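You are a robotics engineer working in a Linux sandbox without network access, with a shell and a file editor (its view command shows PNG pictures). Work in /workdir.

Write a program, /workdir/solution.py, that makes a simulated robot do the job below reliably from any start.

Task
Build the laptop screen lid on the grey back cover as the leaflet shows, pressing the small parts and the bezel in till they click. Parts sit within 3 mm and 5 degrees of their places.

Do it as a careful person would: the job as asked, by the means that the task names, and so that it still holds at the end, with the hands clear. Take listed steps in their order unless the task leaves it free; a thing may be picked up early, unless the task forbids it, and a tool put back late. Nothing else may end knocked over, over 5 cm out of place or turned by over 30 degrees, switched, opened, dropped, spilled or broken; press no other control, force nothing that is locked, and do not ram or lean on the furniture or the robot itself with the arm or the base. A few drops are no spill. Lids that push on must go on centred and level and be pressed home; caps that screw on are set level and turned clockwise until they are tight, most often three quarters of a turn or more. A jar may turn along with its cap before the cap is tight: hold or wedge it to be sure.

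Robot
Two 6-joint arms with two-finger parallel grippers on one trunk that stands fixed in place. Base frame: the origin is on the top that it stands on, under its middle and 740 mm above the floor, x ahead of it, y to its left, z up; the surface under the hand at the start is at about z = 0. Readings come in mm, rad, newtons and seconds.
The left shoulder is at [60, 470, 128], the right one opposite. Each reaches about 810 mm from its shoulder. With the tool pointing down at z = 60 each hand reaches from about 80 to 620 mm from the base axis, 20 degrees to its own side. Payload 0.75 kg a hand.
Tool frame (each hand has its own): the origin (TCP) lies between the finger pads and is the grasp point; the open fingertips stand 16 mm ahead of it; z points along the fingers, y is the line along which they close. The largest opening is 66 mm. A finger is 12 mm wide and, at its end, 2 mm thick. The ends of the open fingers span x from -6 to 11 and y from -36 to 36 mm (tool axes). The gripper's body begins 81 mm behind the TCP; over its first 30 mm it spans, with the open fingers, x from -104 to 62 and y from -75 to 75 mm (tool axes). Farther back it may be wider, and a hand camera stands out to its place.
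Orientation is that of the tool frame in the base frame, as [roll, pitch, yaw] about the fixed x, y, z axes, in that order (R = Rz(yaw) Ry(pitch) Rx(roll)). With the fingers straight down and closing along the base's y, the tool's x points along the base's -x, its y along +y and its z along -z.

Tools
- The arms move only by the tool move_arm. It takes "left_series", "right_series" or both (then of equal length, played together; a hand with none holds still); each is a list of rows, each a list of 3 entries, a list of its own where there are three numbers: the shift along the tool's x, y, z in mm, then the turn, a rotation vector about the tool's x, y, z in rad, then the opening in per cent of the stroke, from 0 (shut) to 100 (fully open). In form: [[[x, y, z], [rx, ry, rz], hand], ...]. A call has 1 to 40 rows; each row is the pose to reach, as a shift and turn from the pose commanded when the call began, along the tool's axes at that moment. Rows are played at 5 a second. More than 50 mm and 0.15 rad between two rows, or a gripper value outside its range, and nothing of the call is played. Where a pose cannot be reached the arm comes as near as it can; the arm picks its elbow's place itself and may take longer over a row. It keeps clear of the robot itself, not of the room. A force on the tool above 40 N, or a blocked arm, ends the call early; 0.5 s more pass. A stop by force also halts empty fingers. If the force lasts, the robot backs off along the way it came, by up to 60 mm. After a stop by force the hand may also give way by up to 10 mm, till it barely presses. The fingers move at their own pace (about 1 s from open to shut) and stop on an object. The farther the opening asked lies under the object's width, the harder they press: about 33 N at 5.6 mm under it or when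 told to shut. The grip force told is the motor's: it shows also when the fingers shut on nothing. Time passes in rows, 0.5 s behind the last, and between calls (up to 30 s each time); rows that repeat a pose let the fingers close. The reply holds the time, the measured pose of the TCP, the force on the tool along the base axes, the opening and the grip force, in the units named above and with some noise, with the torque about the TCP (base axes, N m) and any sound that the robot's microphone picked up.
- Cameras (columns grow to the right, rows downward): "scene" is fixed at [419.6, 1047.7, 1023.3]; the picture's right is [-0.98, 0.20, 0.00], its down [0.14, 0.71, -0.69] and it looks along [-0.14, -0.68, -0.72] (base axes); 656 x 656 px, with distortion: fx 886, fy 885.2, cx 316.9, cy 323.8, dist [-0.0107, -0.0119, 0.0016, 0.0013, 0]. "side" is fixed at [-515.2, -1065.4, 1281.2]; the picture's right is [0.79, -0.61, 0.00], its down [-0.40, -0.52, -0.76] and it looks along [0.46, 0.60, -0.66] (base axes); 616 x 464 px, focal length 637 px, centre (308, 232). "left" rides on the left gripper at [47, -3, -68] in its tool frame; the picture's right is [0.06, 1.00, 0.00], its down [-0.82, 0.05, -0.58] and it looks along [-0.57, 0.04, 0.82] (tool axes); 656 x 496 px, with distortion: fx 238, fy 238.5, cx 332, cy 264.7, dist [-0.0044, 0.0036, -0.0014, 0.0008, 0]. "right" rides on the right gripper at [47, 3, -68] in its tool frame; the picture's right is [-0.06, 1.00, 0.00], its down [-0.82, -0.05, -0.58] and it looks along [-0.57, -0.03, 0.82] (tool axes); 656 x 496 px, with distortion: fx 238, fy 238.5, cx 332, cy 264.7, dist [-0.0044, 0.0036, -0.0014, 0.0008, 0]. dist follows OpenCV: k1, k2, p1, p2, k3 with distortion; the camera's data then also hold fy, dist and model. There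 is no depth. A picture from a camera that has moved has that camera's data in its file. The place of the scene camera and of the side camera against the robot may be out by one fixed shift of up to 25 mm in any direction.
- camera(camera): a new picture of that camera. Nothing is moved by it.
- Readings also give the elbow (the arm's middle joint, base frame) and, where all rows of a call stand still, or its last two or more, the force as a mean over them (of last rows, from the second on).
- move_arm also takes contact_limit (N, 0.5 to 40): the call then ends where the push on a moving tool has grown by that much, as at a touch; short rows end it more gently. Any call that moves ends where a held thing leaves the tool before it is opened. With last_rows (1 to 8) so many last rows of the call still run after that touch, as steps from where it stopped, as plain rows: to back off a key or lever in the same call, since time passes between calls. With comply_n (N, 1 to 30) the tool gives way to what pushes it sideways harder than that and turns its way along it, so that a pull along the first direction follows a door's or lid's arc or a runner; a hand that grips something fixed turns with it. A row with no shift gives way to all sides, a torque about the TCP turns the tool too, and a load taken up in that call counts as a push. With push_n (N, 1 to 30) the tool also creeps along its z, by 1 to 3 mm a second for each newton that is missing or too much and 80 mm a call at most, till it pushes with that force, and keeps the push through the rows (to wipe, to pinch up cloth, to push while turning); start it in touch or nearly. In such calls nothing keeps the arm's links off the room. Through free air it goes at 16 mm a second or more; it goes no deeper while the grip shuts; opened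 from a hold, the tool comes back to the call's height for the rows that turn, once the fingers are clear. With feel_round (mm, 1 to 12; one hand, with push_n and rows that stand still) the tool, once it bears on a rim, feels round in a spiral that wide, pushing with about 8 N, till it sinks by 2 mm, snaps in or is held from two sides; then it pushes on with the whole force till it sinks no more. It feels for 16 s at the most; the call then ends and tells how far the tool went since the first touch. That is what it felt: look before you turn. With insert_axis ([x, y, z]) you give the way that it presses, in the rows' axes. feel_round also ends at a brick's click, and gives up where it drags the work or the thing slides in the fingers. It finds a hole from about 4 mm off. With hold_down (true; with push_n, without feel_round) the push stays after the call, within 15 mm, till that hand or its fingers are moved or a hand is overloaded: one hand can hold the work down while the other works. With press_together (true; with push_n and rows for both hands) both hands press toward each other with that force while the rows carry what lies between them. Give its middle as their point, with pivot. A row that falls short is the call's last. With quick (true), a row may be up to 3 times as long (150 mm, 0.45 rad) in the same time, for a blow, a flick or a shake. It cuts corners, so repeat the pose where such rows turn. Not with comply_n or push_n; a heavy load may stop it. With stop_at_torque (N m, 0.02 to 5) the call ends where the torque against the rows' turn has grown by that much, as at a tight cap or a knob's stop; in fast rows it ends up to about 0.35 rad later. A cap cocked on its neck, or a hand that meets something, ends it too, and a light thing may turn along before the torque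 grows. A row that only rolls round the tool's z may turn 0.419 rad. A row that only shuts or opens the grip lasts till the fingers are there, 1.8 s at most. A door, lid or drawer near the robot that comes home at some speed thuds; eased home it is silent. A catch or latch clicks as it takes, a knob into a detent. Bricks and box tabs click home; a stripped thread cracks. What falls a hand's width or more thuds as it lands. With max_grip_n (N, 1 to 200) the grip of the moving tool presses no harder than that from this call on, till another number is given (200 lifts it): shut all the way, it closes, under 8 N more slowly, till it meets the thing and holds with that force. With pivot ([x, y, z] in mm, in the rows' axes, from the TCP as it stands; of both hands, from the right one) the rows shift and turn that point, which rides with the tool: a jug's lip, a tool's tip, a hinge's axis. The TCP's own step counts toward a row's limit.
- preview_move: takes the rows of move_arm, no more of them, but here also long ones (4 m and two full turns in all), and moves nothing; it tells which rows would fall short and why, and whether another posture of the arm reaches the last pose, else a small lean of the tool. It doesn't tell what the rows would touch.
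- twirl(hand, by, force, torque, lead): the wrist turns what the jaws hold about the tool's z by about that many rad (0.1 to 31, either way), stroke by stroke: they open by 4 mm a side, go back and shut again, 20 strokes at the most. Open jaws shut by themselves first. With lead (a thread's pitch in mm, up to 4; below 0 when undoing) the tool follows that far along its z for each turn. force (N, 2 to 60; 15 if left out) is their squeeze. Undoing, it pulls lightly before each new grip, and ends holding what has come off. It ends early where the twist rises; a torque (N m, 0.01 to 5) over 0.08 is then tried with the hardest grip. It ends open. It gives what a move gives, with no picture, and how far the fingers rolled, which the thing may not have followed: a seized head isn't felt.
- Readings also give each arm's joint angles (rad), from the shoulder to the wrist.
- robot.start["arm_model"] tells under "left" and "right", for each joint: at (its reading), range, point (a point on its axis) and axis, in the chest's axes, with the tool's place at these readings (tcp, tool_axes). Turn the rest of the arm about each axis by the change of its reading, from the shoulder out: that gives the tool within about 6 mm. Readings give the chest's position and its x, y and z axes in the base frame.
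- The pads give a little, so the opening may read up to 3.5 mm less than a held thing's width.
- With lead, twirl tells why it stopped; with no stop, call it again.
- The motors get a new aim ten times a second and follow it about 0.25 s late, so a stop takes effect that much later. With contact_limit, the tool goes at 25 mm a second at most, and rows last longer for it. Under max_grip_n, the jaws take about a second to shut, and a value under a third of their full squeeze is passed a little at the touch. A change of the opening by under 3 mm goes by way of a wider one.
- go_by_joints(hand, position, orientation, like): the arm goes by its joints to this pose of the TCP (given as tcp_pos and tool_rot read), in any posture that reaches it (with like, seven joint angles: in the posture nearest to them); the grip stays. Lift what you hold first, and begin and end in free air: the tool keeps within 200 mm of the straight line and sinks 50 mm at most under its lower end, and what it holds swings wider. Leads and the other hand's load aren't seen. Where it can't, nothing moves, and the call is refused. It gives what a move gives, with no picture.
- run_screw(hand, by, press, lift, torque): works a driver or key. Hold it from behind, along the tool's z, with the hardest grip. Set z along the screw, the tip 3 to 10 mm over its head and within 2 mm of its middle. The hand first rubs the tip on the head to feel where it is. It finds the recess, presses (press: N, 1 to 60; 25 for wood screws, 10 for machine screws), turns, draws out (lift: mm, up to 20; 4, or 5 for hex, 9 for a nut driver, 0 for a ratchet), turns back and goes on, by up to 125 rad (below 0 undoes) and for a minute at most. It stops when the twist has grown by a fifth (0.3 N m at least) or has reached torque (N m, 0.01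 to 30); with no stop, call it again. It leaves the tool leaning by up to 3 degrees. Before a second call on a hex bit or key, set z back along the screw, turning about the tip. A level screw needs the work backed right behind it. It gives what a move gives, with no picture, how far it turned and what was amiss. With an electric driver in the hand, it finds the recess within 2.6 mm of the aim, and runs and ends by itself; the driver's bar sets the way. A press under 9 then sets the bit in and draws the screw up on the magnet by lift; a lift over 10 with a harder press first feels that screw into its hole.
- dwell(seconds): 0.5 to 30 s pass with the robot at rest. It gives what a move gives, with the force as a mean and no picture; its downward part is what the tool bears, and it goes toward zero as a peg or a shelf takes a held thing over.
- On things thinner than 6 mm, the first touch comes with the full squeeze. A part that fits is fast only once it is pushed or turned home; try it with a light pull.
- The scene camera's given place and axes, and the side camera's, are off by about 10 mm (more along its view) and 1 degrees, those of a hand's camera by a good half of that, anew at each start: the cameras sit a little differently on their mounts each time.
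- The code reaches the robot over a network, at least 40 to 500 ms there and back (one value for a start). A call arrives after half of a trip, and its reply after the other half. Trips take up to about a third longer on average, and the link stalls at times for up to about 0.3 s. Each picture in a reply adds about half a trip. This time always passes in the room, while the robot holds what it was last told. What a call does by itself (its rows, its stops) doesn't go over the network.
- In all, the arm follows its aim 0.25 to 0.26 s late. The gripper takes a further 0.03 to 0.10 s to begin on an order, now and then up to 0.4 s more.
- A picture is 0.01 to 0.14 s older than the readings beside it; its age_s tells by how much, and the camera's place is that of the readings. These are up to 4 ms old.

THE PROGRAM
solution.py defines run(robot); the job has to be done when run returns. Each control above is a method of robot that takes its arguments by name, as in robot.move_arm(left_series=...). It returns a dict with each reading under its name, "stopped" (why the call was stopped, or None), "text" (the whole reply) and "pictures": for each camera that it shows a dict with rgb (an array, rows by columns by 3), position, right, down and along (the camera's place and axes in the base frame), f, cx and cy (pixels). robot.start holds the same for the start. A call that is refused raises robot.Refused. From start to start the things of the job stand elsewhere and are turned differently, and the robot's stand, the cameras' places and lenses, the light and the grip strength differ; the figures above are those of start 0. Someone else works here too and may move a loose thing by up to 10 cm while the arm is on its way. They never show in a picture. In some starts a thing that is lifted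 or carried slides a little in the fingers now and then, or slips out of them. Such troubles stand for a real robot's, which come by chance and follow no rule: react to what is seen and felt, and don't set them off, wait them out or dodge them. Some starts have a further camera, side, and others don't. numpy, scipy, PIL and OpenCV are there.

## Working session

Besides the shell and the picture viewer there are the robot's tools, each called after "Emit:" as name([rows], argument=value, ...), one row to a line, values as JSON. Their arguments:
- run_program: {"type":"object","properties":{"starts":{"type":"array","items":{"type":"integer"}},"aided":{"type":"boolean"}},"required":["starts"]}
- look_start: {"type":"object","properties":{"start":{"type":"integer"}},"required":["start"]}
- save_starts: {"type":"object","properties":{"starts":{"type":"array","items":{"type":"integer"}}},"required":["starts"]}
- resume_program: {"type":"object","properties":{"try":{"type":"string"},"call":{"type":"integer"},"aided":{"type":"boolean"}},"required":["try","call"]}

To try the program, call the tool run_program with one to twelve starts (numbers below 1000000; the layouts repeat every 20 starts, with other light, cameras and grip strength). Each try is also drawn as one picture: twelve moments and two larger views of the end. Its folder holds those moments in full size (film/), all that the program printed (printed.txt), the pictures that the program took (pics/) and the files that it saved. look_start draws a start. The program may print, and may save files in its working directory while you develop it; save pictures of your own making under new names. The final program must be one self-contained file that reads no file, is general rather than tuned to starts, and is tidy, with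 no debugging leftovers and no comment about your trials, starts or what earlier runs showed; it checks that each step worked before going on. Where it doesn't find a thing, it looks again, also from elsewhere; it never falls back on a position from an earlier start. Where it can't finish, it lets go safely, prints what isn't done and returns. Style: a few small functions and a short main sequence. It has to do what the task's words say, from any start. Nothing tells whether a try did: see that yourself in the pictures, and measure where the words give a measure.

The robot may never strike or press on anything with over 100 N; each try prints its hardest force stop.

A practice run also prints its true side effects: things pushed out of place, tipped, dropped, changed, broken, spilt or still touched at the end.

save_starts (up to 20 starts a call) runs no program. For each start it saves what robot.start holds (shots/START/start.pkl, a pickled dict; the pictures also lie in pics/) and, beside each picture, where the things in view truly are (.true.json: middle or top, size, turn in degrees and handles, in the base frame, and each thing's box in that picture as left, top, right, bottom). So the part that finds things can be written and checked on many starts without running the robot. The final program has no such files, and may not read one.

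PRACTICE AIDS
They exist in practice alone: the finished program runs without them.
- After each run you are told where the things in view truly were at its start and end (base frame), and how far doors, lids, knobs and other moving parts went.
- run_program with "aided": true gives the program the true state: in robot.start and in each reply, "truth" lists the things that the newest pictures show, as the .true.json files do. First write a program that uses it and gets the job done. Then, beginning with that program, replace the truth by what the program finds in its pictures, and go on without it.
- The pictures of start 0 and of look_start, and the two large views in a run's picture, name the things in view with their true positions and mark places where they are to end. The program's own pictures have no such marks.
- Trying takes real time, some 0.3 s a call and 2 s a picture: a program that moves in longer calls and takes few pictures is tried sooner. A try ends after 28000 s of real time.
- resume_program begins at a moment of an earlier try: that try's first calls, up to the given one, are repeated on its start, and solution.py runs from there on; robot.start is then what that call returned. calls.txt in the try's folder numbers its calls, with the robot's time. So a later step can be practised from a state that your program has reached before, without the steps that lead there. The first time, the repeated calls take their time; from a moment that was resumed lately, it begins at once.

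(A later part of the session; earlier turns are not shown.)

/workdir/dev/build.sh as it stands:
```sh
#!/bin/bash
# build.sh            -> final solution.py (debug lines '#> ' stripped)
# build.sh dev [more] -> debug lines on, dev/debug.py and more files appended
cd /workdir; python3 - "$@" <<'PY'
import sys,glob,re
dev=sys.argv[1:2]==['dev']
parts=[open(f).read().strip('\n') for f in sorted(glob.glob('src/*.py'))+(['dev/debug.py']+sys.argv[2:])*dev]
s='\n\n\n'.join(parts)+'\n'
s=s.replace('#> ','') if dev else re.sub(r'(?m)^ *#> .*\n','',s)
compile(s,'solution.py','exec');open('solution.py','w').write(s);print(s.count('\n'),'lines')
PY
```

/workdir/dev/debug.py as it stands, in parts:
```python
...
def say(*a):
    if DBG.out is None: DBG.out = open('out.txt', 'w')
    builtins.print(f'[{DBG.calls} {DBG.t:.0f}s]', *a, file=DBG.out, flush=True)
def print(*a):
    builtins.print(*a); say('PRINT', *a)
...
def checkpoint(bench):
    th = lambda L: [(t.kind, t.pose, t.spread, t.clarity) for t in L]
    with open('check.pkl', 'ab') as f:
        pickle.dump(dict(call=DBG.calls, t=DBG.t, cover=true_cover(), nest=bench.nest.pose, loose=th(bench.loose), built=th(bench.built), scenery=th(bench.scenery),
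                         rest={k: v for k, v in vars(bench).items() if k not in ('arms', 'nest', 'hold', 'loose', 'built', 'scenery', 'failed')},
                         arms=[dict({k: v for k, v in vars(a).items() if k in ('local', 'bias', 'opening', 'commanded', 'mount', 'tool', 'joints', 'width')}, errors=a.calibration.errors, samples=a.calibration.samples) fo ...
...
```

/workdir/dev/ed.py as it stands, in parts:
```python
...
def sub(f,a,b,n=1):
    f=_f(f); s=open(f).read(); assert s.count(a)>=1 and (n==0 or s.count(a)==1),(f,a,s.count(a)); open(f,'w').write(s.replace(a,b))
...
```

```bash
cd /workdir && cat src/50_search.py src/60_bench.py src/65_survey.py
```

```text
# ---------------------------------------------------------------- searching pictures for things

ANY = (-180, 180)
# hue (degrees), saturation and brightness against the ground, and the least score of a sighting
LOOKS = {
    'left hinge': (ANY, (0, .3), (-.6, 9), .15), 'right hinge': (ANY, (0, .3), (-.6, 9), .15),
    'aerial': ((5, 62), (.2, 1), ANY, .2), 'microphone': ((-50, -7.5), (.3, 1), ANY, .25),
    'webcam': (ANY, (0, 1), ANY, .28), 'catch': ((28, 66), (.22, 1), ANY, .3),
    'clip': (ANY, (0, .2), (.15, 9), .43), 'cap': (ANY, (0, .55), (-9, -.1), .36),
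    'bumper': ((-7.5, 11), (.35, 1), ANY, .2),
    'long bar': (ANY, (0, .22), (.1, 9), .2), 'short bar': (ANY, (0, .22), (.1, 9), .42),
}


class TopView:
    """A view as from straight above: rows run along x and columns along y, scale mm apart, at one height.

    Cells that the fingers or the hiding bodies cover are not free.
    """

    def __init__(self, view, height, scale, hiding):
        eye, ray = view.camera[:3, 3], view.rays(view.centre[None] * [1, .8])[0]
        above = max(eye[2] - height, 40)
        half = min(1.15 * above, 400)
        self.scale, self.corner = scale, np.r_[eye[:2] + ray[:2] * above / max(-ray[2], .3) - half, height]
        self.cells = np.indices((int(2 * half / scale),) * 2).transpose(1, 2, 0)
        self.places = self.corner + self.cells @ np.eye(2, 3) * scale
        pixels = view.project(self.places).astype('f4')
        blurred = cv2.GaussianBlur(view.smooth, (0, 0), .35 * scale * view.focal[0] / above)
        self.rgb = cv2.remap(blurred, pixels, None, cv2.INTER_LINEAR, borderMode=cv2.BORDER_REPLICATE)
        self.free = cv2.erode(cv2.remap(view.free, pixels, None, cv2.INTER_NEAREST), np.ones((3, 3), 'u1'))
        for shape, frame in hiding:
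            for low, high in zip(shape.low - [4, 4, 0], shape.high + [4, 4, 0]):
                rays = carry(frame, list(itertools.product(*zip(low, high)))) - eye
                shadow = (eye + rays * above / np.maximum(-rays[:, 2:], 5) - self.corner) / scale
                cv2.fillConvexPoly(self.free, cv2.convexHull(shadow[:, 1::-1].round().astype('i4')), 0)
        slopes = cv2.Sobel(self.rgb, -1, 0, 1) + 1j * cv2.Sobel(self.rgb, -1, 1, 0)
        edges = np.square(slopes / (self.rgb.mean(2, keepdims=True) + 25)).sum(2)
        # complex numbers whose size tells how clear an edge is, and whose angle is twice its normal's
        self.edges = edges / (abs(edges) + .35) * self.free

    def clutter(self):
        """The cells where edges meet at an angle: things have corners, the borders of mats run straight."""
        real, imaginary, size = (cv2.blur(part, (11, 11)) for part in (self.edges.real, self.edges.imag, abs(self.edges)))
        return size - np.hypot(real, imaginary) > .1

    def contrasts(self):
        """For each cell: how clearly it stands out from the ground round it (0 to 1), and how much brighter it is."""
        neutral = 255 * (self.cells.sum(2, keepdims=True) % 2)
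        ground = cv2.medianBlur(np.where(self.free[..., None], self.rgb, neutral).astype('u1'), 41)
        change = np.log((self.rgb + 15) / (ground.astype('f4') + 15))
        brightness = change.mean(2)
        contrast = np.hypot(brightness, 1.5 * norm(change - brightness[..., None], axis=2))
        return np.clip((contrast - .07) / .14, 0, 1) * self.free, brightness


@functools.lru_cache(None)
def outline(kind, scale):
    """The edge points that a thing shows from straight above, and the directions of its edges there."""
    blank = {'rgb': np.zeros((400, 400, 3)), 'f': 5000 / scale, 'cx': 200, 'cy': 200}
    edges = visible_edges(View(blank, pose((0, 0, 5000), rot_x(np.pi))), [(SHAPES[kind], np.eye(4))])
    return edges.points, np.arctan2(edges.along[:, 1], edges.along[:, 0])


def match_large(view, kind, hiding, height, yaws):
    """The best (score, pose) matches of a large thing's outline in the view, if its underside is at that height."""
    points, directions = outline(kind, 4.)
    top = TopView(view, height + np.median(points[:, 2]), 4., hiding)
    half = int(norm(points, axis=1).max() / top.scale) + 3
    best, best_yaw = np.zeros(top.free.shape, 'f4'), np.zeros(top.free.shape)
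    for yaw in yaws:
        cells = (points @ rot_z(yaw).T / top.scale + half).round().astype(int)
        stencil = np.zeros((2 * half + 1,) * 2, 'c8')
        np.add.at(stencil, (cells[:, 0], cells[:, 1]), -np.exp(2j * (yaw + directions)) / len(cells))
        layers = (top.edges.real, stencil.real), (top.edges.imag, stencil.imag), (top.free / np.float32(-4), abs(stencil))
        score = sum(cv2.filter2D(layer, -1, weights, borderType=cv2.BORDER_CONSTANT) for layer, weights in layers)
        best_yaw[score > best] = yaw
        best = np.maximum(best, score)
    peaks = (best == cv2.dilate(best, np.ones((9, 9)))) & (best > .03)
    matches = sorted(zip(best[peaks], top.places[peaks], best_yaw[peaks]), key=lambda match: -match[0])
    return [(score, flat(*place[:2], height, yaw)) for score, place, yaw in matches[:2]]


def find_large(views, kind, hiding):
    """The nest, the panel or the bezel and the view that shows it best, or (None, None)."""
    height, yaws, turns, least = ((0, np.arange(-20, 21, 2.5), [0], .45) if kind == 'nest' else
                                  (12, np.arange(0, 180, 3), [0, np.pi], .62))
    matches = [(*match, view) for view in views for match in match_large(view, kind, hiding, height, rad(yaws))]
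    found = [(0, None, None)]
    for (_, frame, view), turn in itertools.product(sorted(matches, key=lambda match: -match[0])[:5], turns):
        thing = Thing(kind, frame @ flat(0, 0, 0, turn), spread_of(6, 8, .05, .04))
        fit = thing.measure(view, hiding, 4, (16, 8, 4, 3), 0)
        #> say('  large', kind, view.n, round(fit.score, 2), round(fit.support), showp(thing.pose))
        if fit.score > least and fit.support > 120:
            found.append((fit.score * np.sqrt(fit.support), thing, view))
    return max(found, key=lambda entry: entry[0])[1:]


@functools.lru_cache(None)
def small_stencil(kind):
    """Some points inside a small thing and on its outline, with the directions there. A hinge's arm counts less."""
    shape, dice = SHAPES[kind], np.random.default_rng(0)
    points, directions = outline(kind, 1.5)
    anywhere = dice.uniform(shape.low.min(0), shape.high.max(0), (2000, 3))
    weights = np.maximum(norm(points, axis=1), 35 if 'hinge' in kind else 200) ** -2
    chosen = dice.choice(len(points), 70, len(points) < 70, weights / weights.sum())
    return anywhere[shape.distances(anywhere, 2) == 0][:30], points[chosen], directions[chosen]


def match_small(top, kind, likeness):
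    """The best (score, pose) matches of a small thing, at the cells whose colour is like its own."""
    inside, rim, directions = small_stencil(kind)
    likely = (cv2.blur(likeness, (3, 3) if kind in SMALL_PARTS else (7, 7)) > .55) & (top.cells.sum(2) % 2 == 0)
    centres, places, likeness = np.flatnonzero(likely)[:, None], top.places[likely], likeness + .4 * (top.free == 0)
    yaws = np.arange(0, 2 * np.pi if 'hinge' in kind else np.pi, max(3 / SHAPES[kind].size[1], .04))
    scores = []
    for yaw in yaws:
        on_rim, within = (centres + (points @ rot_z(yaw).T / top.scale).round().astype(int) @ [len(likely), 1, 0]
                          for points in (rim, inside))
        agreement = (top.edges.take(on_rim, mode='clip') @ -np.exp(-2j * (yaw + directions)).astype('c8')).real
        scores.append(agreement / len(rim) * likeness.take(within, mode='clip').mean(1))
    best, best_yaw, matches = np.max(scores, 0), yaws[np.argmax(scores, 0)], []
    while len(matches) < 3 and best.max(initial=0) > LOOKS[kind][3]:
        frame = flat(*places[best.argmax(), :2], 0, best_yaw[best.argmax()])
        matches.append((best.max(), frame))
        best = best * (Thing(kind, frame).gaps(places) > 8)
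    return matches


def come_to_rest(thing, supports, eye):
    """Slides a thing seen at the bench's height toward the eye, till it lies on the supports."""
    sky = thing.place + 5000 * UP
    height = 5000 * (1 - np.median(np.minimum(trace(supports, sky, thing.points() * [1, 1, 0] - sky)[0], 1)))
    thing.pose = pose((eye - thing.place) * height / eye[2]) @ thing.pose


def find_small(view, kinds, hiding, others, allowed, supports=()):
    """The things of these kinds that the view shows at the allowed places, on the bench or on the supports."""
    top = TopView(view, 5, 1.5, hiding)
    stands_out, brightness = top.contrasts()
    stands_out *= allowed(top.places.reshape(-1, 3)).reshape(stands_out.shape)
    hue, saturation, _ = cv2.split(cv2.cvtColor(top.rgb / 255, cv2.COLOR_RGB2HSV))
    found = []
    for kind in kinds:
        likeness, (*ranges, least) = stands_out, LOOKS[kind]
        for values, (low, high) in zip((wrap(hue, 360), saturation, brightness), ranges):
            likeness = likeness * (values >= low) * (values <= high)
        for score, frame in match_small(top, kind, likeness):
            thing = Thing(kind, frame, spread_of(3, .7, .005, .06))
            come_to_rest(thing, supports, view.camera[:3, 3])
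            thing.clarity = score * thing.measure(view, others, 1, (6, 3), 0).score / least
            found += [thing] * bool(thing.clarity > 1)
    return found
# ---------------------------------------------------------------- what is known of the bench

LARGE = ('panel', 'bezel')


def overlap(one, other):
    """Whether two sightings claim the same room."""
    if norm(one.place - other.place) > 220:
        return False
    return any((a.gaps(carry(b.pose, small_stencil(b.kind)[0])) < 2).mean() > .25 or
               (a.kind == b.kind and norm(a.place - b.place) < 14) for a, b in ((one, other), (other, one)))


class Bench:
    """The two arms and the things round them. The nest, as it was first seen, fixes the frame for all."""

    def __init__(self, robot):
        self.sounds = collections.Counter()
        self.arms = [Arm(robot, side, self.sounds) for side in SIDES]
        self.nest = self.move = self.hold = None
        self.loose, self.built, self.scenery = [], [], []
        self.clues = []  # places worth a look when something is missing
        self.astray = None  # the kind of a part that got out of the fingers and may lie on top of others
        self.failed = []  # the moves that went wrong with the present part
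        self.covered = {}  # for the panel and the bezel: their first place, and the points they have covered all along
        self.strange = np.zeros((0, 4))  # balls over things that are no part of the job

    def other(self, arm):
        return self.arms[arm is self.arms[0]]

    def snaps(self):
        return self.sounds['snap'] + self.sounds['click'] - self.sounds['pop']

    def sightings(self, *kinds):
        return sorted((thing for thing in self.loose if thing.kind in kinds), key=lambda thing: -thing.clarity)

    def things(self, but=None):
        return [thing for thing in [self.nest] + self.built + self.loose + self.scenery if thing not in (None, but)]

    def bodies(self):
        return self.things() + [(SHAPES['mat'], self.nest.pose)]

    def pillars(self):
        return np.vstack([MAST_BALLS, self.strange] + [base_balls(arm.shoulder) for arm in self.arms])

    def holds_place(self, places):
        """Whether things of the job can lie at these places."""
        beside_nest = abs(carry(inv(self.nest.pose), places)[..., :2] + [50, 0]) < [350, 580]
        clear = [norm(places[..., :2] - arm.shoulder[:2], axis=-1) > 118 for arm in self.arms]
        return beside_nest.all(-1) & np.all(clear, 0) & (norm(places[..., :2], axis=-1) > 50) & (places[..., 0] > -30)

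    def get_bearings(self, arm, view, joints, doubt=1., tries=1, least=(.5, 50)):
        """Where the tips were in the view, by the lid in it, or None. The arm's calibration learns from it."""
        tips, lid = view.camera @ inv(arm.mount), [self.nest] + self.built
        spread = spread_of(2, 1, .008, .008) * doubt ** 2
        fit = fit_bodies(view, lid, [body for body in self.bodies() if body not in lid], tips[:3, 3], spread, tries,
                         (20, 10, 5, 3) if doubt > 1 else (12, 6, 3))
        #> note_fix(self, arm, view, fit, tips)
        if fit.score < least[0] or fit.support < least[1]:
            return None
        if fit.support > 140:
            arm.calibration.learn(joints, inv(fit.motion) @ tips, inv(inv(fit.spread) - .9 * inv(spread)))
        return inv(fit.motion) @ tips

    def look(self, arm, sure=False):
        """A new view from the hand, with the hand's pose put right by the lid. With sure, the lid has to show."""
        view = arm.view()
        if self.hold:
            self.hold.follow()
        tips = self.get_bearings(arm, view, arm.joints, 1, 3 if sure else 1, (.3, 15) if sure else (.42, 50))
        if tips is None and sure:
            tips = self.get_bearings(arm, view, arm.joints, 2, 12)
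            if tips is None:
                raise Trouble('the lid does not show as it should')
        if tips is not None:
            arm.correct(tips)
            view.camera = tips @ arm.mount
        if self.hold:
            self.hold.follow()
        return view

    def check_large(self, view):
        """Follows the loose panel and bezel in the view, and forgets one that has gone from its place."""
        for thing in self.sightings(*LARGE):
            thing.loosen(spread_of(2.5, 1, .006, .006), view.camera[:3, 3])
            fit = thing.measure(view, self.bodies(), 3, least=.5)
            if 0 < fit.score < .3 and fit.support > 80 * fit.score:
                self.forget(thing)

    def find_on_top(self, view, kind):
        """The things of a kind that lie on the lid, the panel or the bezel."""
        supports = [thing for thing in self.things() if thing.kind in LARGE + ('nest',)]
        hiding = [thing for thing in self.built if thing.kind not in LARGE] + [(SHAPES['tapes and pads'], self.nest.pose)]
        return find_small(view, [kind], hiding, supports,
                          lambda places: np.any([thing.spans(places, 8) for thing in supports], 0), supports)

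    def notice(self, views):
        """Takes in the things that the views show. Of sightings that claim the same room, the clearest stays."""
        for kind in LARGE:
            if not any(thing.kind == kind for thing in self.things()):
                self.loose += filter(None, find_large([v for v in views if v.camera[2, 3] > 160], kind, self.scenery)[:1])
        large = [thing for thing in self.things() if thing.kind in LARGE]
        hiding, fresh = [self.nest] + self.built + self.scenery + large, []
        for view in views:
            fresh += find_small(view, LOOKS, hiding, large, self.holds_place)
            if self.astray in LOOKS:
                fresh += self.find_on_top(view, self.astray)
        fresh.sort(key=lambda thing: -thing.clarity)
        for thing in self.sightings(*LOOKS):
            again = next((new for new in fresh if new.kind == thing.kind and overlap(new, thing)), None)
            if again:
                thing.pose, thing.spread, thing.clarity = again.pose, again.spread, max(thing.clarity, again.clarity)
        kept = []
        for thing in sorted(self.sightings(*LOOKS) + fresh, key=lambda thing: -thing.clarity):
            if not any(overlap(thing, other) for other in kept):
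                kept.append(thing)
        self.loose = self.sightings(*LARGE) + kept
        #> note_loose(self, views)

    def forget(self, thing):
        self.loose.remove(thing)
        self.clues.append(thing.place)

    def clearance(self, arm, path):
        """How near the hand and its load come to anything along a path of joint angles."""
        riding, load = np.vstack([finger_balls(round(arm.opening))[::2], HAND_BALLS]), None
        if self.hold and self.hold.arm is arm:
            load = self.hold.thing
            points = carry(self.hold.grip @ inv(load.pose), load.points(60))
            riding = np.vstack([riding, np.c_[points, .04 * norm(points, axis=1)]])
        other = self.other(arm)
        pillars, things = np.vstack([self.pillars(), carry_balls(other.tips(), HAND_BALLS)]), self.things(load)
        stations = [carry_balls(arm.tips(joints), riding) for joints in path]
        beside = [gap_to_balls(balls, pillars) for balls in stations]
        unavoidable = max(20 - min(beside[0], beside[-1]), 0) if load else 0
        return min([min(beside) + unavoidable] + [gap_to_bodies(balls, things) for balls in stations])

    def travel(self, arm, goal, pace=1.):
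        """Takes the tips to the goal: up, round the shoulder as low as is safe, and down."""
        arm.local = np.zeros(6)
        start, ways = arm.tips(), []
        for height, radius in ((45, None), (65, None), (45, 380), (65, 380), (105, None), (105, 380), (170, 330)):
            first, last = (pose(UP * max(height - end[2, 3], 0)) @ end for end in (start, goal))
            swing = arm.swing(first, last, radius)
            ways.append((self.clearance(arm, swing) - len(ways) / 2, arm.line(start, first) + swing + arm.line(last, goal)))
            if ways[-1][0] > 16:
                break
        #> say('travel', arm.side, showp(goal), np.round([way[0] for way in ways]))
        arm.follow(max(ways, key=lambda way: way[0])[1], pace)

    def park(self, arm):
        rest = arm.outward(215, 0, 200)
        if norm(arm.tips()[:3, 3] - rest[:3, 3]) > 60:
            self.travel(arm, rest @ flat(0, 0, 0, np.clip(-arm.joints[5], -1.6, 1.6)))

    def go(self, arm, goal, pace=1.):
        self.park(self.other(arm))
        self.travel(arm, goal, pace)
# ---------------------------------------------------------------- looking round

# radius, height and bearings (degrees) of the tips for a look over the bench
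SURVEY = ((215, 212, (-25, -85)), (365, 212, (-85, -50, -15)), (500, 190, (5, -22, -48, -75)))
# places over the nest (y toward the arm's side), yaw and lean (degrees) from which an arm is calibrated
CALIBRATION_POSES = ((-20, 60, 170, 0, 15), (-30, 110, 130, -80, 0), (40, 100, 90, -160, 10), (-70, 20, 90, 0, -10),
                     (0, 80, 110, 70, 10))


def sweep(bench, arm, offset=0., roll=0.):
    """Pictures of the arm's side of the bench, each with its joint angles."""
    shots = []
    arm.opening = WIDEST
    for radius, height, bearings in SURVEY:
        for bearing in bearings:
            bench.go(arm, arm.outward(radius, rad(bearing + offset), height, roll))
            shots.append((arm.snapshot(), arm.joints))
    return shots


def find_nest(bench, arm, shots):
    """Finds the nest in the arm's pictures, with more from higher up if need be, and sets the arm's frame by it."""
    for further in ((380, -60, 270, 1), (440, -70, 230, -.7), (450, -45, 230, -1.5), None):
        ahead = [(arm.view(*shot), shot[1]) for shot in shots if abs(arm.tips(shot[1])[1, 3]) < 220]
        views = [view for view, _ in ahead]
        nest, view = find_large(views, 'nest', list(filter(None, find_large(views, 'panel', [])[:1])))
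        if nest:
            bench.nest = bench.nest or Thing('nest', flat(*nest.place[:2], 0, yaw_of(nest.pose)))
            joints = dict(ahead)[view]
            return arm.calibration.learn(joints, bench.nest.pose @ inv(nest.pose) @ arm.tips(joints), spread_of(4, 3, .015, .005))
        if further:
            bench.go(arm, arm.outward(further[0], rad(further[1]), *further[2:]))
            shots.append((arm.snapshot(), arm.joints))
    raise Trouble('the back cover was not found')


def calibrate(bench, arm, shots=()):
    """Looks at the nest from several sides to learn the arm's errors, and uses earlier shots too."""
    close = []
    for x, y, z, yaw, lean in CALIBRATION_POSES:
        turn = rot_z(rad(arm.sign * yaw)) @ rot_y(rad(lean))
        poses = (bench.nest.pose @ pose((x, arm.sign * (y + nearer), z), turn) for nearer in range(0, 200, 25))
        for tips in itertools.islice((tips for tips in poses if arm.reaches(tips, .1)), 1):
            bench.go(arm, tips)
            close.append((arm.snapshot(), arm.joints))
    for doubt, tries, used in ((3, 10, close), (1, 2, close + list(shots))):
        for picture, joints in used:
            view = arm.view(picture, joints)
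            bench.check_large(view)
            bench.get_bearings(arm, view, joints, doubt, tries)


def find_leaflet(bench, views):
    """The leaflet leans behind the nest. The hands keep off it, and its pictures are not taken for parts."""
    leaflet = Thing('leaflet', bench.nest.pose @ pose((190, 0, 0), rot_y(rad(-54))), spread_of(12, 2, .01, .03))
    for view in sorted(views, key=lambda view: -view.shows(leaflet.points()).sum())[:3]:
        leaflet.measure(view, [], 8, (16, 8, 4))
        leaflet.loosen(spread_of(3, 1, .005, .005), leaflet.place)
    bench.scenery = [leaflet]


def get_to_know(bench):
    """Looks over the bench with both arms, calibrates them on the nest and notes what lies about."""
    shots = {}
    for arm in bench.arms:
        arm.resync()
    for arm in bench.arms:
        shots[arm] = sweep(bench, arm)
        arm.mount = find_mount([picture for picture, _ in shots[arm]], TIPS @ arm.mount, arm.width)
        find_nest(bench, arm, shots[arm])
        if not bench.sightings('panel'):
            bench.loose += filter(None, find_large([arm.view(*shot) for shot in shots[arm]], 'panel', [])[:1])
        calibrate(bench, arm, shots[arm])
    views = [arm.view(*shot) for arm in bench.arms for shot in shots[arm]]
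    find_leaflet(bench, views)
    bench.notice(views)


def view_from_above(bench, place, height=230., number=0):
    """A view down on the place by the arm that gets the best one; each number looks from another side."""
    options = []
    for arm, roll, lean in itertools.product(bench.arms, (0, 1.3, -1.3, 2.6, -2.6), (0, .3, -.3)):
        bearing = np.arctan2(*(place - arm.shoulder)[1::-1])
        turn = rot_z(bearing + roll) @ rot_y(lean)
        eye = place * [1, 1, 0] + turn @ rot_y(-.2) @ UP * height
        tips = arm.calibration.tips(np.clip(arm.joints_for(pose(eye - turn @ arm.mount[:3, 3], turn)), LOWEST + .1, HIGHEST - .1))
        cost = norm((tips @ arm.mount)[:3, 3] - eye) / 15 + norm(place - arm.shoulder) / 200 + 3 * abs(lean)
        cost += abs(roll - (0, 1.3, -1.3)[number % 3]) + max(25 - bench.clearance(arm, [arm.joints_for(tips)]), 0)
        options.append((cost, arm, tips))
    _, arm, tips = min(options, key=lambda option: option[0])
    arm.opening = WIDEST
    bench.go(arm, tips)
    view = bench.look(arm)
    bench.check_large(view)
    return view


def follow_clues(bench, kind, count=1):
    """Looks where things lay before, the latest first, till so many of that kind are seen."""
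    while bench.clues and len(bench.sightings(kind)) < count:
        place = bench.clues.pop()
        for number in range(3):
            if len(bench.sightings(kind)) < count:
                bench.notice([view_from_above(bench, place, 300 if kind in LARGE else 250, number)])


def look_everywhere(bench, kind, roll):
    for arm in bench.arms:
        if not bench.sightings(kind):
            views = [arm.view(*shot) for shot in sweep(bench, arm, 8, roll)]
            for view in views:
                bench.check_large(view)
            bench.notice(views)
```

```bash
cd /workdir && cat src/70_plan.py src/80_handling.py
```

```text
# ---------------------------------------------------------------- planning a move

Move = collections.namedtuple('Move', 'cost arm grasp width goal')
HOVER = 40.  # how high over a thing the hand stops to look at it
ROOM = 6.  # how far each finger stands off a thing before it grips


def level_grasps(kind):
    """The ways to hold a thing: the tips' pose in its frame, its width there and a cost."""
    if 'hinge' in kind:
        return [(flat(-20.5, 0, 2.5, np.pi), 26, 0), (flat(-20.5, 0, 2.5), 26, 1)]
    if kind == 'panel':
        return [(flat(3, s * 85.3, 7, yaw), 2, 0) for s in BOTH for yaw in (0, np.pi)]
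    if kind == 'bezel':
        return [(flat(-86, 0, 6, s * np.pi / 2), 33, 0) for s in BOTH]
    length, width, height, _ = SMALL_PARTS[kind]
    by_the_ends = [(flat(0, 0, height - 3.4, yaw), length, 1.5) for yaw in (0, np.pi)]
    return by_the_ends + [(flat(0, 0, height - 3.4, s * np.pi / 2), width, 0) for s in BOTH if kind != 'cap']


def grasps(kind):
    """The level grasps, and the same with the hand leaning, which reaches farther."""
    for (grasp, width, cost), lean in itertools.product(level_grasps(kind), (0, 10, -10, 20, -20, 30, -30, 38)):
        leaning = grasp @ pose((-3 * rad(lean), 0, 4 * abs(np.sin(rad(lean)))), rot_y(rad(lean)))
        yield leaning, width, cost + (lean / (22 if lean > 0 else 15)) ** 2


def reach_cost(arm, tips):
    if not all(arm.reaches(pose(UP * height) @ tips, .05) for height in (0, HOVER)):
        return np.inf
    joints = arm.joints_for(tips)
    return 6 * max(LOWEST[2] + .5 - joints[2], 0) + 3 * max(abs(joints[5]) - 2.6, 0)


def crowding_cost(bench, arm, tips, opening, things):
    """A cost that grows as the fingers and the hand come near the things and the robot's own mast and feet."""
    fingers, hand = carry_balls(tips, finger_balls(round(opening))), carry_balls(tips, HAND_BALLS)
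    pillars = bench.pillars()
    near = min(gap_to_bodies(fingers, things), gap_to_balls(fingers, pillars) - 4)
    far = min(gap_to_bodies(hand, things), gap_to_balls(hand, pillars), gap_to_balls(hand, base_balls(arm.shoulder)) / 3,
              gap_to_balls(link_balls(arm.shoulder, arm.joints_for(tips)), MAST_BALLS))
    return (max(6 - near, 0) / 2) ** 2 + (max(20 - far, 0) / 6) ** 2


def plan_move(bench, thing, goals, arms=None):
    """The cheapest way to take the thing to one of the (pose, cost) goals, or None."""
    best = Move(40, None, None, None, None)
    for arm, (grasp, width, cost) in itertools.product(arms or bench.arms, grasps(thing.kind)):
        cost += reach_cost(arm, thing.pose @ grasp)
        cost += sum(1.5 for move in bench.failed if move.arm is arm and move.grasp[:3, 1] @ grasp[:3, 1] > .9)
        if cost < best.cost:
            cost += crowding_cost(bench, arm, thing.pose @ grasp, min(width + 2 * ROOM, WIDEST), bench.things(thing))
        for goal, goal_cost in goals:
            if cost + goal_cost < best.cost and cost + goal_cost + reach_cost(arm, goal @ grasp) < best.cost:
                total = cost + goal_cost + reach_cost(arm, goal @ grasp)
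                total += crowding_cost(bench, arm, goal @ grasp, width, bench.scenery)
                best = min(best, Move(total, arm, grasp, width, goal), key=lambda move: move.cost)
    return best if best.arm else None


def thing_on_top(bench, thing, move):
    """The loose panel or bezel, if it lies over the thing or leaves the fingers no room."""
    for large in bench.sightings(*LARGE):
        if large is not thing and (thing.kind not in LARGE or large.place[2] > thing.place[2]):
            if large.gaps(thing.points(100)).min() < 2:
                return large
            if move and thing.kind not in LARGE:
                fingers = finger_balls(round(min(move.width + 2 * ROOM, WIDEST)))
                if gap_to_bodies(carry_balls(thing.pose @ move.grasp, fingers), [large]) < 1.5:
                    return large
    return None


def spots_aside(bench, thing, centre, span, keep_off):
    """(pose, cost) goals round the centre where the thing keeps off the others and off the (points, weight) given."""
    pillars = bench.pillars()
    feet = [carry(flat(x, y, 0, angle), (radius, 0, 0)) for x, y, z, radius in pillars[pillars[:, 2] < 1]
            for angle in np.arange(0, 6.2, 1.05) if norm((x, y) - centre[:2]) < 400]
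    lid = carry(bench.nest.pose, np.mgrid[-128:113:8j, -155:155:12j, 0:1].reshape(3, -1).T)
    groups = keep_off + [(np.vstack([lid] + feet + [other.points(100) for other in bench.scenery]), 30)]
    groups += [(other.points(60 if other.kind in LARGE else 12), 10 if other.kind in LARGE else 2)
               for other in bench.loose if other is not thing and not ('bar' in other.kind and thing.kind == 'bezel')]
    near = 1.5 * span + norm(thing.shape.size) / 2 + 30
    groups = [(points[norm((points - centre)[:, :2], axis=1) < near], weight) for points, weight in groups]
    points, weights = zip(*[group for group in groups if len(group[0])])
    starts, points = np.cumsum([0] + [len(group) for group in points[:-1]]), np.vstack(points)
    spots = []
    for yaw in yaw_of(bench.nest.pose) + rad(np.arange(0, 360, 30)):
        turned = []
        for shift in itertools.product(np.linspace(-span, span, 19), repeat=2):
            spot = Thing(thing.kind, flat(*(centre[:2] + shift), centre[2], yaw))
            crowding = np.maximum(1 - np.minimum.reduceat(spot.gaps(points), starts) / 28, 0) ** 2
            turned.append((spot.pose, crowding @ weights + norm(shift) / 150 + abs(wrap(yaw - yaw_of(thing.pose))) / 3))
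        spots += sorted(turned, key=lambda spot: spot[1])[:4]
    return spots
# ---------------------------------------------------------------- picking, putting and pressing

# How a kind is put in: the height over its seat where it first touches, the forces with which it is
# pressed in the grip, one after the other till it snaps, and those for the shut fingertips if it has not.
Seating = collections.namedtuple('Seating', 'touch forces pokes')
SEATINGS = collections.defaultdict(lambda: Seating(1.5, (3, 6), (0, 3, 6, 10)), {
    'left hinge': Seating(6, (1.5,), (0, 3, 6, 10)), 'right hinge': Seating(6, (1.5,), (0, 3, 6, 10)),
    'panel': Seating(2.5, (3,), ()), 'bezel': Seating(2, (3,), (3, 7, 10, 13)),
    'cap': Seating(5.5, (2, 4), (0, 2, 4, 7)), 'bumper': Seating(4.2, (3,), (0, 3, 6, 10))})
LINE_UP = 6.  # how far over its first touch a thing is lined up


class Hold:
    """A thing between the fingers of an arm."""

    def __init__(self, move, thing):
        self.move, self.thing, self.origin = move, thing, thing.pose
        self.arm, self.grasp, self.width = move.arm, move.grasp, move.width
        grip = inv(self.arm.tips()) @ thing.pose
        # the closing fingers centre the thing and square it up
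        held = grip @ move.grasp
        squaring = np.cross(held[:3, 1], [0, 1, 0]) * (thing.kind not in LARGE)
        self.grip = nudge(np.r_[0, -held[1, 3], 0, squaring], held[:3, 3]) @ grip

    def follow(self):
        self.thing.pose = self.arm.tips() @ self.grip

    def is_empty(self):
        return self.arm.width < max(self.width - 3.5, .35)

    def check(self):
        if self.is_empty() or self.arm.width > self.width + 2.5:
            raise Trouble(f'the {self.thing.kind} is not in the fingers as it should be')

    def fit(self, bench, views, give, tries):
        """The score and the grip that the views show, if the thing may have moved by so much along the tips' axes."""
        self.follow()
        tips = self.arm.tips()
        axes = np.kron(np.eye(2), tips[:3, :3]) * give
        self.thing.spread = spread_of(.05, .05, .001, .001)
        self.thing.loosen(axes @ axes.T, tips[:3, 3])
        scores = [self.thing.measure(view, bench.bodies(), tries).score for view in views]
        return scores[0], inv(tips) @ self.thing.pose

    def measure(self, bench, views, may_have_slid=True):
        """Sees in the views how the thing sits in the fingers now."""
        self.check()
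        if self.thing.kind in SMALL_PARTS:  # too small to tell its tilt
            give, slide = [.8, .3, .15, .003, .003, .012], [4, .3, .15, .003, .003, .012]
        elif self.thing.kind in LARGE:
            give, slide = [1.5, .5, .5, .03, .03, .012], [6, 1, 2, .08, .1, .025]
        else:
            give, slide = [1, .3, .3, .012, .03, .015], [3, .5, 1, .03, .1, .03]
        options = [self.fit(bench, views, give, 3)]
        if may_have_slid and options[0][0] < .6:
            score, grip = self.fit(bench, views, slide, 12)
            options.append((score - .17, grip))
        self.grip = max(options, key=lambda option: option[0])[1]
        self.follow()
        #> note_truth(bench, self.thing)


def find_again(bench, arm, thing):
    """Finds the thing from where the hand hovers now. It may have been moved since it was last seen."""
    view, before = bench.look(arm), thing.pose
    bench.check_large(view)
    if thing.kind not in LARGE:
        bench.notice([view])
        recognised, thing.spread = thing.pose is not before, spread_of(4, .2, .004, .05)
        if thing in bench.loose and thing.measure(view, bench.bodies(), 4).score < .4 and not recognised:
            bench.forget(thing)
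    if thing not in bench.loose:
        raise Trouble(f'the {thing.kind} is not where it was seen')


def pick(bench, thing, move):
    """Grips the thing that the hand hovers over, and lifts it."""
    arm, tolerance = move.arm, np.array([1, 1, .7, .02, .02, .02])
    arm.opening = min(move.width + 2 * ROOM, WIDEST)
    arm.glide(pose(UP * 3) @ thing.pose @ move.grasp, .3)
    arm.settle(thing.pose @ move.grasp, 2 * tolerance, 3)
    thing.spread = spread_of(2, .5, .006, .02) if thing.kind in LARGE else spread_of(2, .2, .004, .05)
    thing.measure(bench.look(arm), bench.bodies())
    arm.settle(thing.pose @ move.grasp, tolerance, 6)
    #> say('at grasp', show(difference(thing.pose @ move.grasp, arm.tips())), 'bias', arm.bias * 1e3)
    if not arm.settle(thing.pose @ move.grasp, 2.3 * tolerance, 3):
        raise Trouble(f'the fingers did not get down beside the {thing.kind}')
    bench.hold = Hold(move, thing)
    arm.grip(0)
    #> say('width', arm.width)
    bench.hold.check()
    arm.glide(pose(UP * 28) @ arm.tips(), .2)
    bench.hold.measure(bench, [bench.look(arm)])


def carry_over(bench, goal, height):
    hold = bench.hold
    bench.travel(hold.arm, pose(UP * height) @ goal @ inv(hold.grip), .45 if hold.thing.kind in LARGE else .8)
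    hold.check()


def let_go(bench):
    """Takes the push off, opens the fingers a little and lifts them clear."""
    arm = bench.hold.arm
    arm.relax()
    bench.hold.follow()
    arm.grip(arm.width + 12)
    bench.hold = None
    arm.glide(pose(UP * 32) @ arm.tips(), .3)


def lower(bench, goal, forces):
    """Lets the held thing down to the goal, and presses harder and harder till it snaps."""
    hold, snaps = bench.hold, bench.snaps()
    depth = (hold.arm.tips() @ hold.grip @ hold.grasp)[2, 3] - (goal @ hold.grasp)[2, 3]
    for force in forces:
        hold.arm.press(max(depth, 0), force)
        #> say('press', force, show(difference(hold.arm.tips() @ hold.grip, goal)), hold.arm.reply[hold.arm.side + '_force'], hold.arm.width)
        depth = 0
        if bench.snaps() > snaps:
            break


def put_down(bench, goal):
    """Sets the held thing down anywhere on the bench."""
    hold = bench.hold
    carry_over(bench, goal, 25)
    hold.arm.glide(pose(UP * 7) @ goal @ inv(hold.grip), .25)
    lower(bench, goal, (0, 2))
    let_go(bench)
    hold.thing.spread = spread_of(3, 3, .03, .03)
    if hold.thing.kind in LARGE:
        bench.check_large(bench.look(hold.arm))


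def side_view_pose(bench, arm):
    """A pose from which the free hand sees its own end of the lid."""
    turn = bench.nest.pose[:3, :3] @ rot_z(-arm.sign * np.pi / 2) @ rot_y(rad(-25))
    eye = carry(bench.nest.pose, (0, arm.sign * 135, 10)) + turn @ rot_y(rad(-15)) @ UP * 190
    return pose(eye - turn @ arm.mount[:3, 3], turn)


def look_at_seat(bench):
    """Views of the held thing over the lid. A large one is seen from both hands."""
    arm = bench.hold.arm
    return [bench.look(each, True) for each in [arm] + [bench.other(arm)] * (bench.hold.thing.kind in LARGE)]


def line_up(bench, goal):
    """Brings the held thing just over its seat, by nudging and looking in turn."""
    hold, kind = bench.hold, bench.hold.thing.kind
    arm, touch = hold.arm, pose(UP * SEATINGS[kind].touch) @ goal
    tolerance = np.array([.7, .7, 2, .014, .014, .005] if kind in LARGE else [.7, .7, 2.3, .03, .03, .02])
    hold.measure(bench, look_at_seat(bench))
    if not arm.reaches(goal @ inv(hold.grip)):
        raise Trouble(f'the {kind} has turned in the fingers')
    arm.glide(pose(UP * (LINE_UP + 1)) @ touch @ inv(hold.grip), .3)
    for number in range(6):
        arm.settle(touch, .8 * tolerance, 6, LINE_UP, hold.grip)
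        views = look_at_seat(bench)
        if kind not in SMALL_PARTS:  # so near its seat, a small part's edges can't be told from the seat's
            hold.measure(bench, views, False)
        #> say('miss', show(difference(touch, hold.thing.pose))); kind in SMALL_PARTS and note_truth(bench, hold.thing)
        if arm.settle(touch, tolerance * (1.1 + number / 5), 0, LINE_UP, hold.grip):
            return
    raise Trouble(f'the {kind} could not be lined up')


def touch_down(bench, goal):
    """Sets the held thing on its seat. If it lands beside it, it is lifted and lined up anew."""
    hold, snaps = bench.hold, bench.snaps()
    for number in range(4):
        carry_over(bench, goal, 25)
        if hold.thing.kind in LARGE and number == 0:
            helper = bench.other(hold.arm)
            helper.opening = WIDEST
            bench.travel(helper, side_view_pose(bench, helper))
        line_up(bench, goal)
        lower(bench, goal, (0,))
        views = look_at_seat(bench)
        if hold.thing.kind not in SMALL_PARTS:
            hold.measure(bench, views, False)
        miss = difference(hold.thing.pose, goal)
        #> say('TOUCH', hold.thing.kind, show(miss)); hold.thing.kind in SMALL_PARTS and note_truth(bench, hold.thing)
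        if bench.snaps() > snaps or abs(miss[:2]).max() < (1.2 if hold.thing.kind in SMALL_PARTS else 1.6) + .2 * number:
            return
        hold.arm.glide(pose(UP * 3) @ hold.arm.tips(), .2)
        if bench.snaps() > snaps:
            return lower(bench, goal, (0,))
    raise Trouble(f'the {hold.thing.kind} does not go into its seat')


def press_on(bench, point, forces):
    """Presses on a point of the lid with the shut fingertips, harder and harder till something snaps."""
    options = []
    for arm, yaw, lean in itertools.product(bench.arms, np.arange(4) * np.pi / 2, (0, .2, -.2, .4, -.4)):
        tips = pose(point, bench.nest.pose[:3, :3] @ rot_z(yaw) @ rot_y(lean)) @ pose((-5 * np.sign(lean), 0, 0))
        cost = reach_cost(arm, tips) + 5 * abs(lean) + norm(arm.joints_for(tips) - arm.joints) / 2
        options.append((cost + crowding_cost(bench, arm, tips, 0, bench.scenery), arm, tips))
    _, arm, tips = min(options, key=lambda option: option[0])
    arm.opening, snaps = 0, bench.snaps()
    bench.go(arm, pose(UP * 18) @ tips)
    bench.look(arm)
    arm.settle(tips, [1, 1, 3, .04, .04, .06], 6, 10)
    depth = arm.tips()[2, 3] - tips[2, 3]
    for force in forces:
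        arm.press(max(depth, 0), force)
        #> say('poke', carry(inv(bench.nest.pose), point), force, show(difference(arm.tips(), tips)), arm.reply[arm.side + '_force'])
        depth = 0
        if bench.snaps() > snaps:
            break
    arm.relax()
    arm.glide(pose(UP * 28) @ arm.tips())


def back_off(bench):
    """After a trouble: sets down what is still held, and takes the hands up from the work."""
    hold = bench.hold
    bench.failed, bench.move = bench.failed + [bench.move] * bool(bench.move), None
    if hold:
        hold.follow()
        if hold.is_empty():
            bench.forget(hold.thing)
            bench.hold, bench.astray = None, hold.thing.kind
        elif norm(hold.thing.place - hold.origin[:3, 3]) > 8:
            put_down(bench, hold.origin)
        else:
            let_go(bench)
    for arm in bench.arms:
        if arm.tips()[2, 3] < 40:
            arm.glide(pose(UP * 35) @ arm.tips())


def attempt(bench, action, *arguments):
    """Carries out an action, and backs off if it runs into trouble. Tells whether it went through."""
    for number in range(5):
        try:
            back_off(bench) if number else action(bench, *arguments)
            return number == 0
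        except Trouble as trouble:
            print(trouble)
    raise Trouble('the hands cannot be got clear')
```

```bash
cd /workdir && cat src/90_job.py; cat dev/ed.py dev/f.sh dev/v.py
```

```text
# ---------------------------------------------------------------- the job

ORDER = ('left hinge', 'right hinge', 'aerial', 'aerial', 'microphone', 'webcam', 'catch', 'clip', 'clip',
         'panel', 'bezel', 'cap', 'cap', 'bumper', 'bumper')
SEATS = {'left hinge': [(-89.3, 112, FLOOR)], 'right hinge': [(-89.3, -112, FLOOR)],
         'panel': [(3, 0, FLOOR + 3)], 'bezel': [(0, 0, FLOOR + .1)],
         **{kind: part[3] for kind, part in SMALL_PARTS.items()}}


def approach(bench, thing, goals):
    """Plans the thing's move, hovers over it and plans again with what is seen from there."""
    move = plan_move(bench, thing, goals)
    for _ in range(3):
        if not move or thing_on_top(bench, thing, move):
            break
        #> say('== move', thing.kind, move.arm.side, round(move.cost, 1), 'grasp', showp(move.grasp), 'from', showp(thing.pose), 'to', showp(move.goal))
        bench.move, move.arm.opening = move, min(move.width + 26, WIDEST)
        bench.go(move.arm, pose(UP * HOVER) @ thing.pose @ move.grasp)
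        find_again(bench, move.arm, thing)
        hovering, move = move.arm, plan_move(bench, thing, goals, [move.arm])
        if move and norm(difference(pose(UP * HOVER) @ thing.pose @ move.grasp, hovering.tips()) * [1, 1, 1, 50, 50, 50]) < 30:
            break
    return move


def set_aside(bench, thing, goals):
    move = approach(bench, thing, goals)
    if not move:
        raise Trouble(f'the {thing.kind} cannot be set aside')
    pick(bench, thing, move)
    put_down(bench, move.goal)


def clear_away(bench, large, points):
    """Moves the loose panel to a bare place beside the work, or shifts the bezel till the points are uncovered."""
    was = large.place
    first_place, _ = bench.covered.setdefault(large.kind, (was, large.points(30)))
    if large.kind == 'bezel':
        goals = spots_aside(bench, large, np.r_[first_place[:2], 8], 105, [(group, 12 / len(points)) for group in points])
    else:
        arm = min(bench.arms, key=lambda arm: arm.sign * sum(bezel.place[1] for bezel in bench.sightings('bezel')))
        centre = bench.nest.place + [0, arm.sign * 560, 0]
        tops = [TopView(view_from_above(bench, centre + [x, 0, 0], 300), 5, 1.5, []) for x in (-110, 90)]
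        clutter = np.unique(np.vstack([top.places[top.clutter()] for top in tops]) // 15, axis=0) * 15 + 7.5
        clutter = clutter[large.gaps(clutter) > 20]
        strange = np.unique(clutter[~bench.holds_place(clutter)] // 30, axis=0) * 30
        bench.strange = np.c_[strange + [15, 15, 45], np.full(len(strange), 20)]
        goals = spots_aside(bench, large, centre, 120, [(clutter, 10)])
    set_aside(bench, large, goals)
    bench.clues.append(was)


def find(bench, kind):
    """The clearest sighting of a kind. If there is none it looks again, also under the panel and the bezel."""
    follow_clues(bench, kind, ORDER[len(bench.built):].count(kind))
    for cover_up, roll in (('panel', .9), ('bezel', -.9)):
        for large in bench.sightings(cover_up):
            first_place, points = bench.covered.get(cover_up, (large.place, large.points(30)))
            points = points[large.gaps(points) < 5]
            bench.covered[cover_up] = first_place, points
            if len(points) > 3 and not bench.sightings(kind):
                clear_away(bench, large, points[:, None])
                follow_clues(bench, kind)
        look_everywhere(bench, kind, roll)
    if not bench.sightings(kind):
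        raise Trouble(f'no {kind} was found')
    return bench.sightings(kind)[0]


def free_seats(bench, kind):
    """The (pose, cost) goals that are still open to a kind; small parts go in either way round."""
    seats = [bench.nest.pose @ pose(seat) for seat in SEATS[kind]]
    return [(seat @ flat(0, 0, 0, yaw), 0) for seat in seats for yaw in ((0, np.pi) if kind in SMALL_PARTS else (0,))
            if not any(thing.kind == kind and norm(thing.place - seat[:3, 3]) < 20 for thing in bench.built)]


def sits_in(bench, arm, thing, goal):
    """Looks whether the hinge, panel or bezel, just let go, lies in its seat."""
    view = bench.look(arm, True)
    thing.pose, thing.spread = goal, spread_of(2, 2.5, .02, .02)
    score = thing.measure(view, bench.bodies(), 8).score
    miss = difference(thing.pose, goal)
    #> say('SITS', thing.kind, round(score, 2), show(miss)); note_truth(bench, thing)
    return score > .4 and norm(miss[:2]) < 2.5 and miss[2] < 4.5 and abs(miss[5]) < rad(3)


def pressing_points(thing):
    """The points of a thing that are pressed, one after the other, till it clicks."""
    if thing.kind == 'bezel':
        return [(-86, 0, 9), (89, 30, 9), (0, 137, 9), (0, -137, 9)]
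    if thing.kind in SMALL_PARTS:
        _, length, height = thing.shape.size
        return [(0, y, height) for y in ([0, length / 4, -length / 4] if length > 20 else [0, 0])]
    return [(0, 0, 1.7)] * 2


def seat(bench, goal):
    """Puts the held thing into its seat, presses it home and checks that it is. All but the panel click."""
    arm, thing, seating, snaps = bench.hold.arm, bench.hold.thing, SEATINGS[bench.hold.thing.kind], bench.snaps()
    touch_down(bench, goal)
    if bench.snaps() <= snaps:
        lower(bench, goal, seating.forces)
    let_go(bench)
    bench.astray = thing.kind
    if bench.snaps() <= snaps and thing.kind not in SMALL_PARTS and not sits_in(bench, arm, thing, goal):
        raise Trouble(f'the {thing.kind} does not sit in its seat')
    points = pressing_points(thing)
    while bench.snaps() <= snaps and thing.kind != 'panel':
        if not points:
            raise Trouble(f'the {thing.kind} did not click')
        press_on(bench, carry(goal, points.pop(0)), seating.pokes)
        #> note_truth(bench, thing)
    thing.pose = goal
    bench.loose.remove(thing)
    bench.built.append(thing)


def work_on(bench, kind):
    """One step toward fitting a thing of that kind: clears the way, hands it across, or fits it."""
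    for large in bench.sightings(*LARGE):
        if large.kind != kind and bench.nest.gaps(large.points(200)).min() < 15:
            return clear_away(bench, large, [bench.nest.points()])
    thing = find(bench, kind)
    move = approach(bench, thing, free_seats(bench, kind))
    large = thing_on_top(bench, thing, move)
    if large:
        clear_away(bench, large, [thing.points()])
    elif move:
        pick(bench, thing, move)
        seat(bench, move.goal)
    else:
        between_arms = np.r_[bench.nest.place[0] - 170, 0, 0]
        set_aside(bench, thing, spots_aside(bench, thing, between_arms, 70, []))


def fit(bench, kind):
    """Fits one thing of that kind, starting afresh after each trouble. Tells whether it is in."""
    count, bench.astray, bench.failed = len(bench.built), None, []
    for _ in range(9):
        attempt(bench, work_on, kind)
        if len(bench.built) > count:
            return True
    return False


def withdraw(bench):
    for arm in bench.arms:
        bench.park(arm)


def run(robot):
    #> robot = Logged(robot)
    bench = Bench(robot)
    #> DBG.bench = bench
    try:
        #> if not restore(bench): \
        get_to_know(bench)
        for kind in ORDER[len(bench.built):]:
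            #> say('=====', kind); checkpoint(bench)
            if not fit(bench, kind):
                break
        attempt(bench, withdraw)
    except (Trouble, robot.Refused) as trouble:
        print(trouble)
    #> except Exception: print(traceback.format_exc())
    if len(bench.built) < len(ORDER):
        print('not fitted:', ', '.join(ORDER[len(bench.built):]))
    #> finish(bench)
import glob
def _f(f): return glob.glob(f'/workdir/src/{f}*')[0] if '/' not in f else f
def sub(f,a,b,n=1):
    f=_f(f); s=open(f).read(); assert s.count(a)>=1 and (n==0 or s.count(a)==1),(f,a,s.count(a)); open(f,'w').write(s.replace(a,b))
def between(f,a,b,new):
    f=_f(f); s=open(f).read(); i=s.index(a); j=s.index(b,i) if b else len(s); open(f,'w').write(s[:i]+new+s[j:])
#!/bin/bash
# f.sh RUN from_call to_call [extra exclude regex]
awk -v a=$2 -v b=$3 '{c=substr($1,2)+0; if (c>=a && c<=b) print}' /workdir/runs/$1/out.txt | grep -vE "${4:-NOTHING}" | sed -E 's/cover \[array\((.*)\)\]/\1/; s/cover \[\]//; s/ +/ /g; s/\[ /[/g; s/ \]/]/g; s/\. / /g; s/\.\]/]/g; s/ [0-9]+s\]/]/; s/\[0., 0\]$//; s/\(the readings are from after the stop\); the commanded pose is now the measured one//' | cut -c1-200
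"usage: v.py run cols scale crop(x0,y0,x1,y1|-) n n ... (negative n: no overlay)"
from S import *
run,cols,k,crop=sys.argv[1],int(sys.argv[2]),float(sys.argv[3]),sys.argv[4];F=fits(run);ims=[];names=[]
for n in map(int,sys.argv[5:]):
    im=bright(cv2.resize(picture(run,abs(n))['rgb'],None,fx=k,fy=k,interpolation=cv2.INTER_CUBIC));es=[e for e in F if e['n']==n]
    for e in es:
        b=bodies_of(e)
        if b: im=overlay(view_of(run,e),b,sum([bodies_of(o) for o in es if o['label']!=e['label']],[]),k,im,(0,255,255) if e['label']=='fix' else (0,255,0))
    if crop!='-': c=[int(int(a)*k) for a in crop.split(',')];im=im[c[1]:c[3],c[0]:c[2]]
    ims.append(im);names.append(f'{abs(n)} '+','.join(e['label'] for e in es))
wr('v',mont(ims,cols,None,names))
```

```bash
cd /workdir && python3 - <<'E'
import sys; sys.path.insert(0,'dev')
from ed import *
sub('/workdir/dev/debug.py',"'scenery', 'failed')}","'scenery', 'failed', 'move')}")
sub('90',"#> except Exception: print(traceback.format_exc())","#> except Exception as e: say(traceback.format_exc()); print('CRASH', repr(e))")
E
./dev/build.sh dev; python3 -m pyflakes solution.py 2>/dev/null | head; df -h /workdir | tail -1; du -sh runs
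```

```text
1814 lines
/dev/vda        252G  3.4G   78G   5% /
1.6G	runs
```

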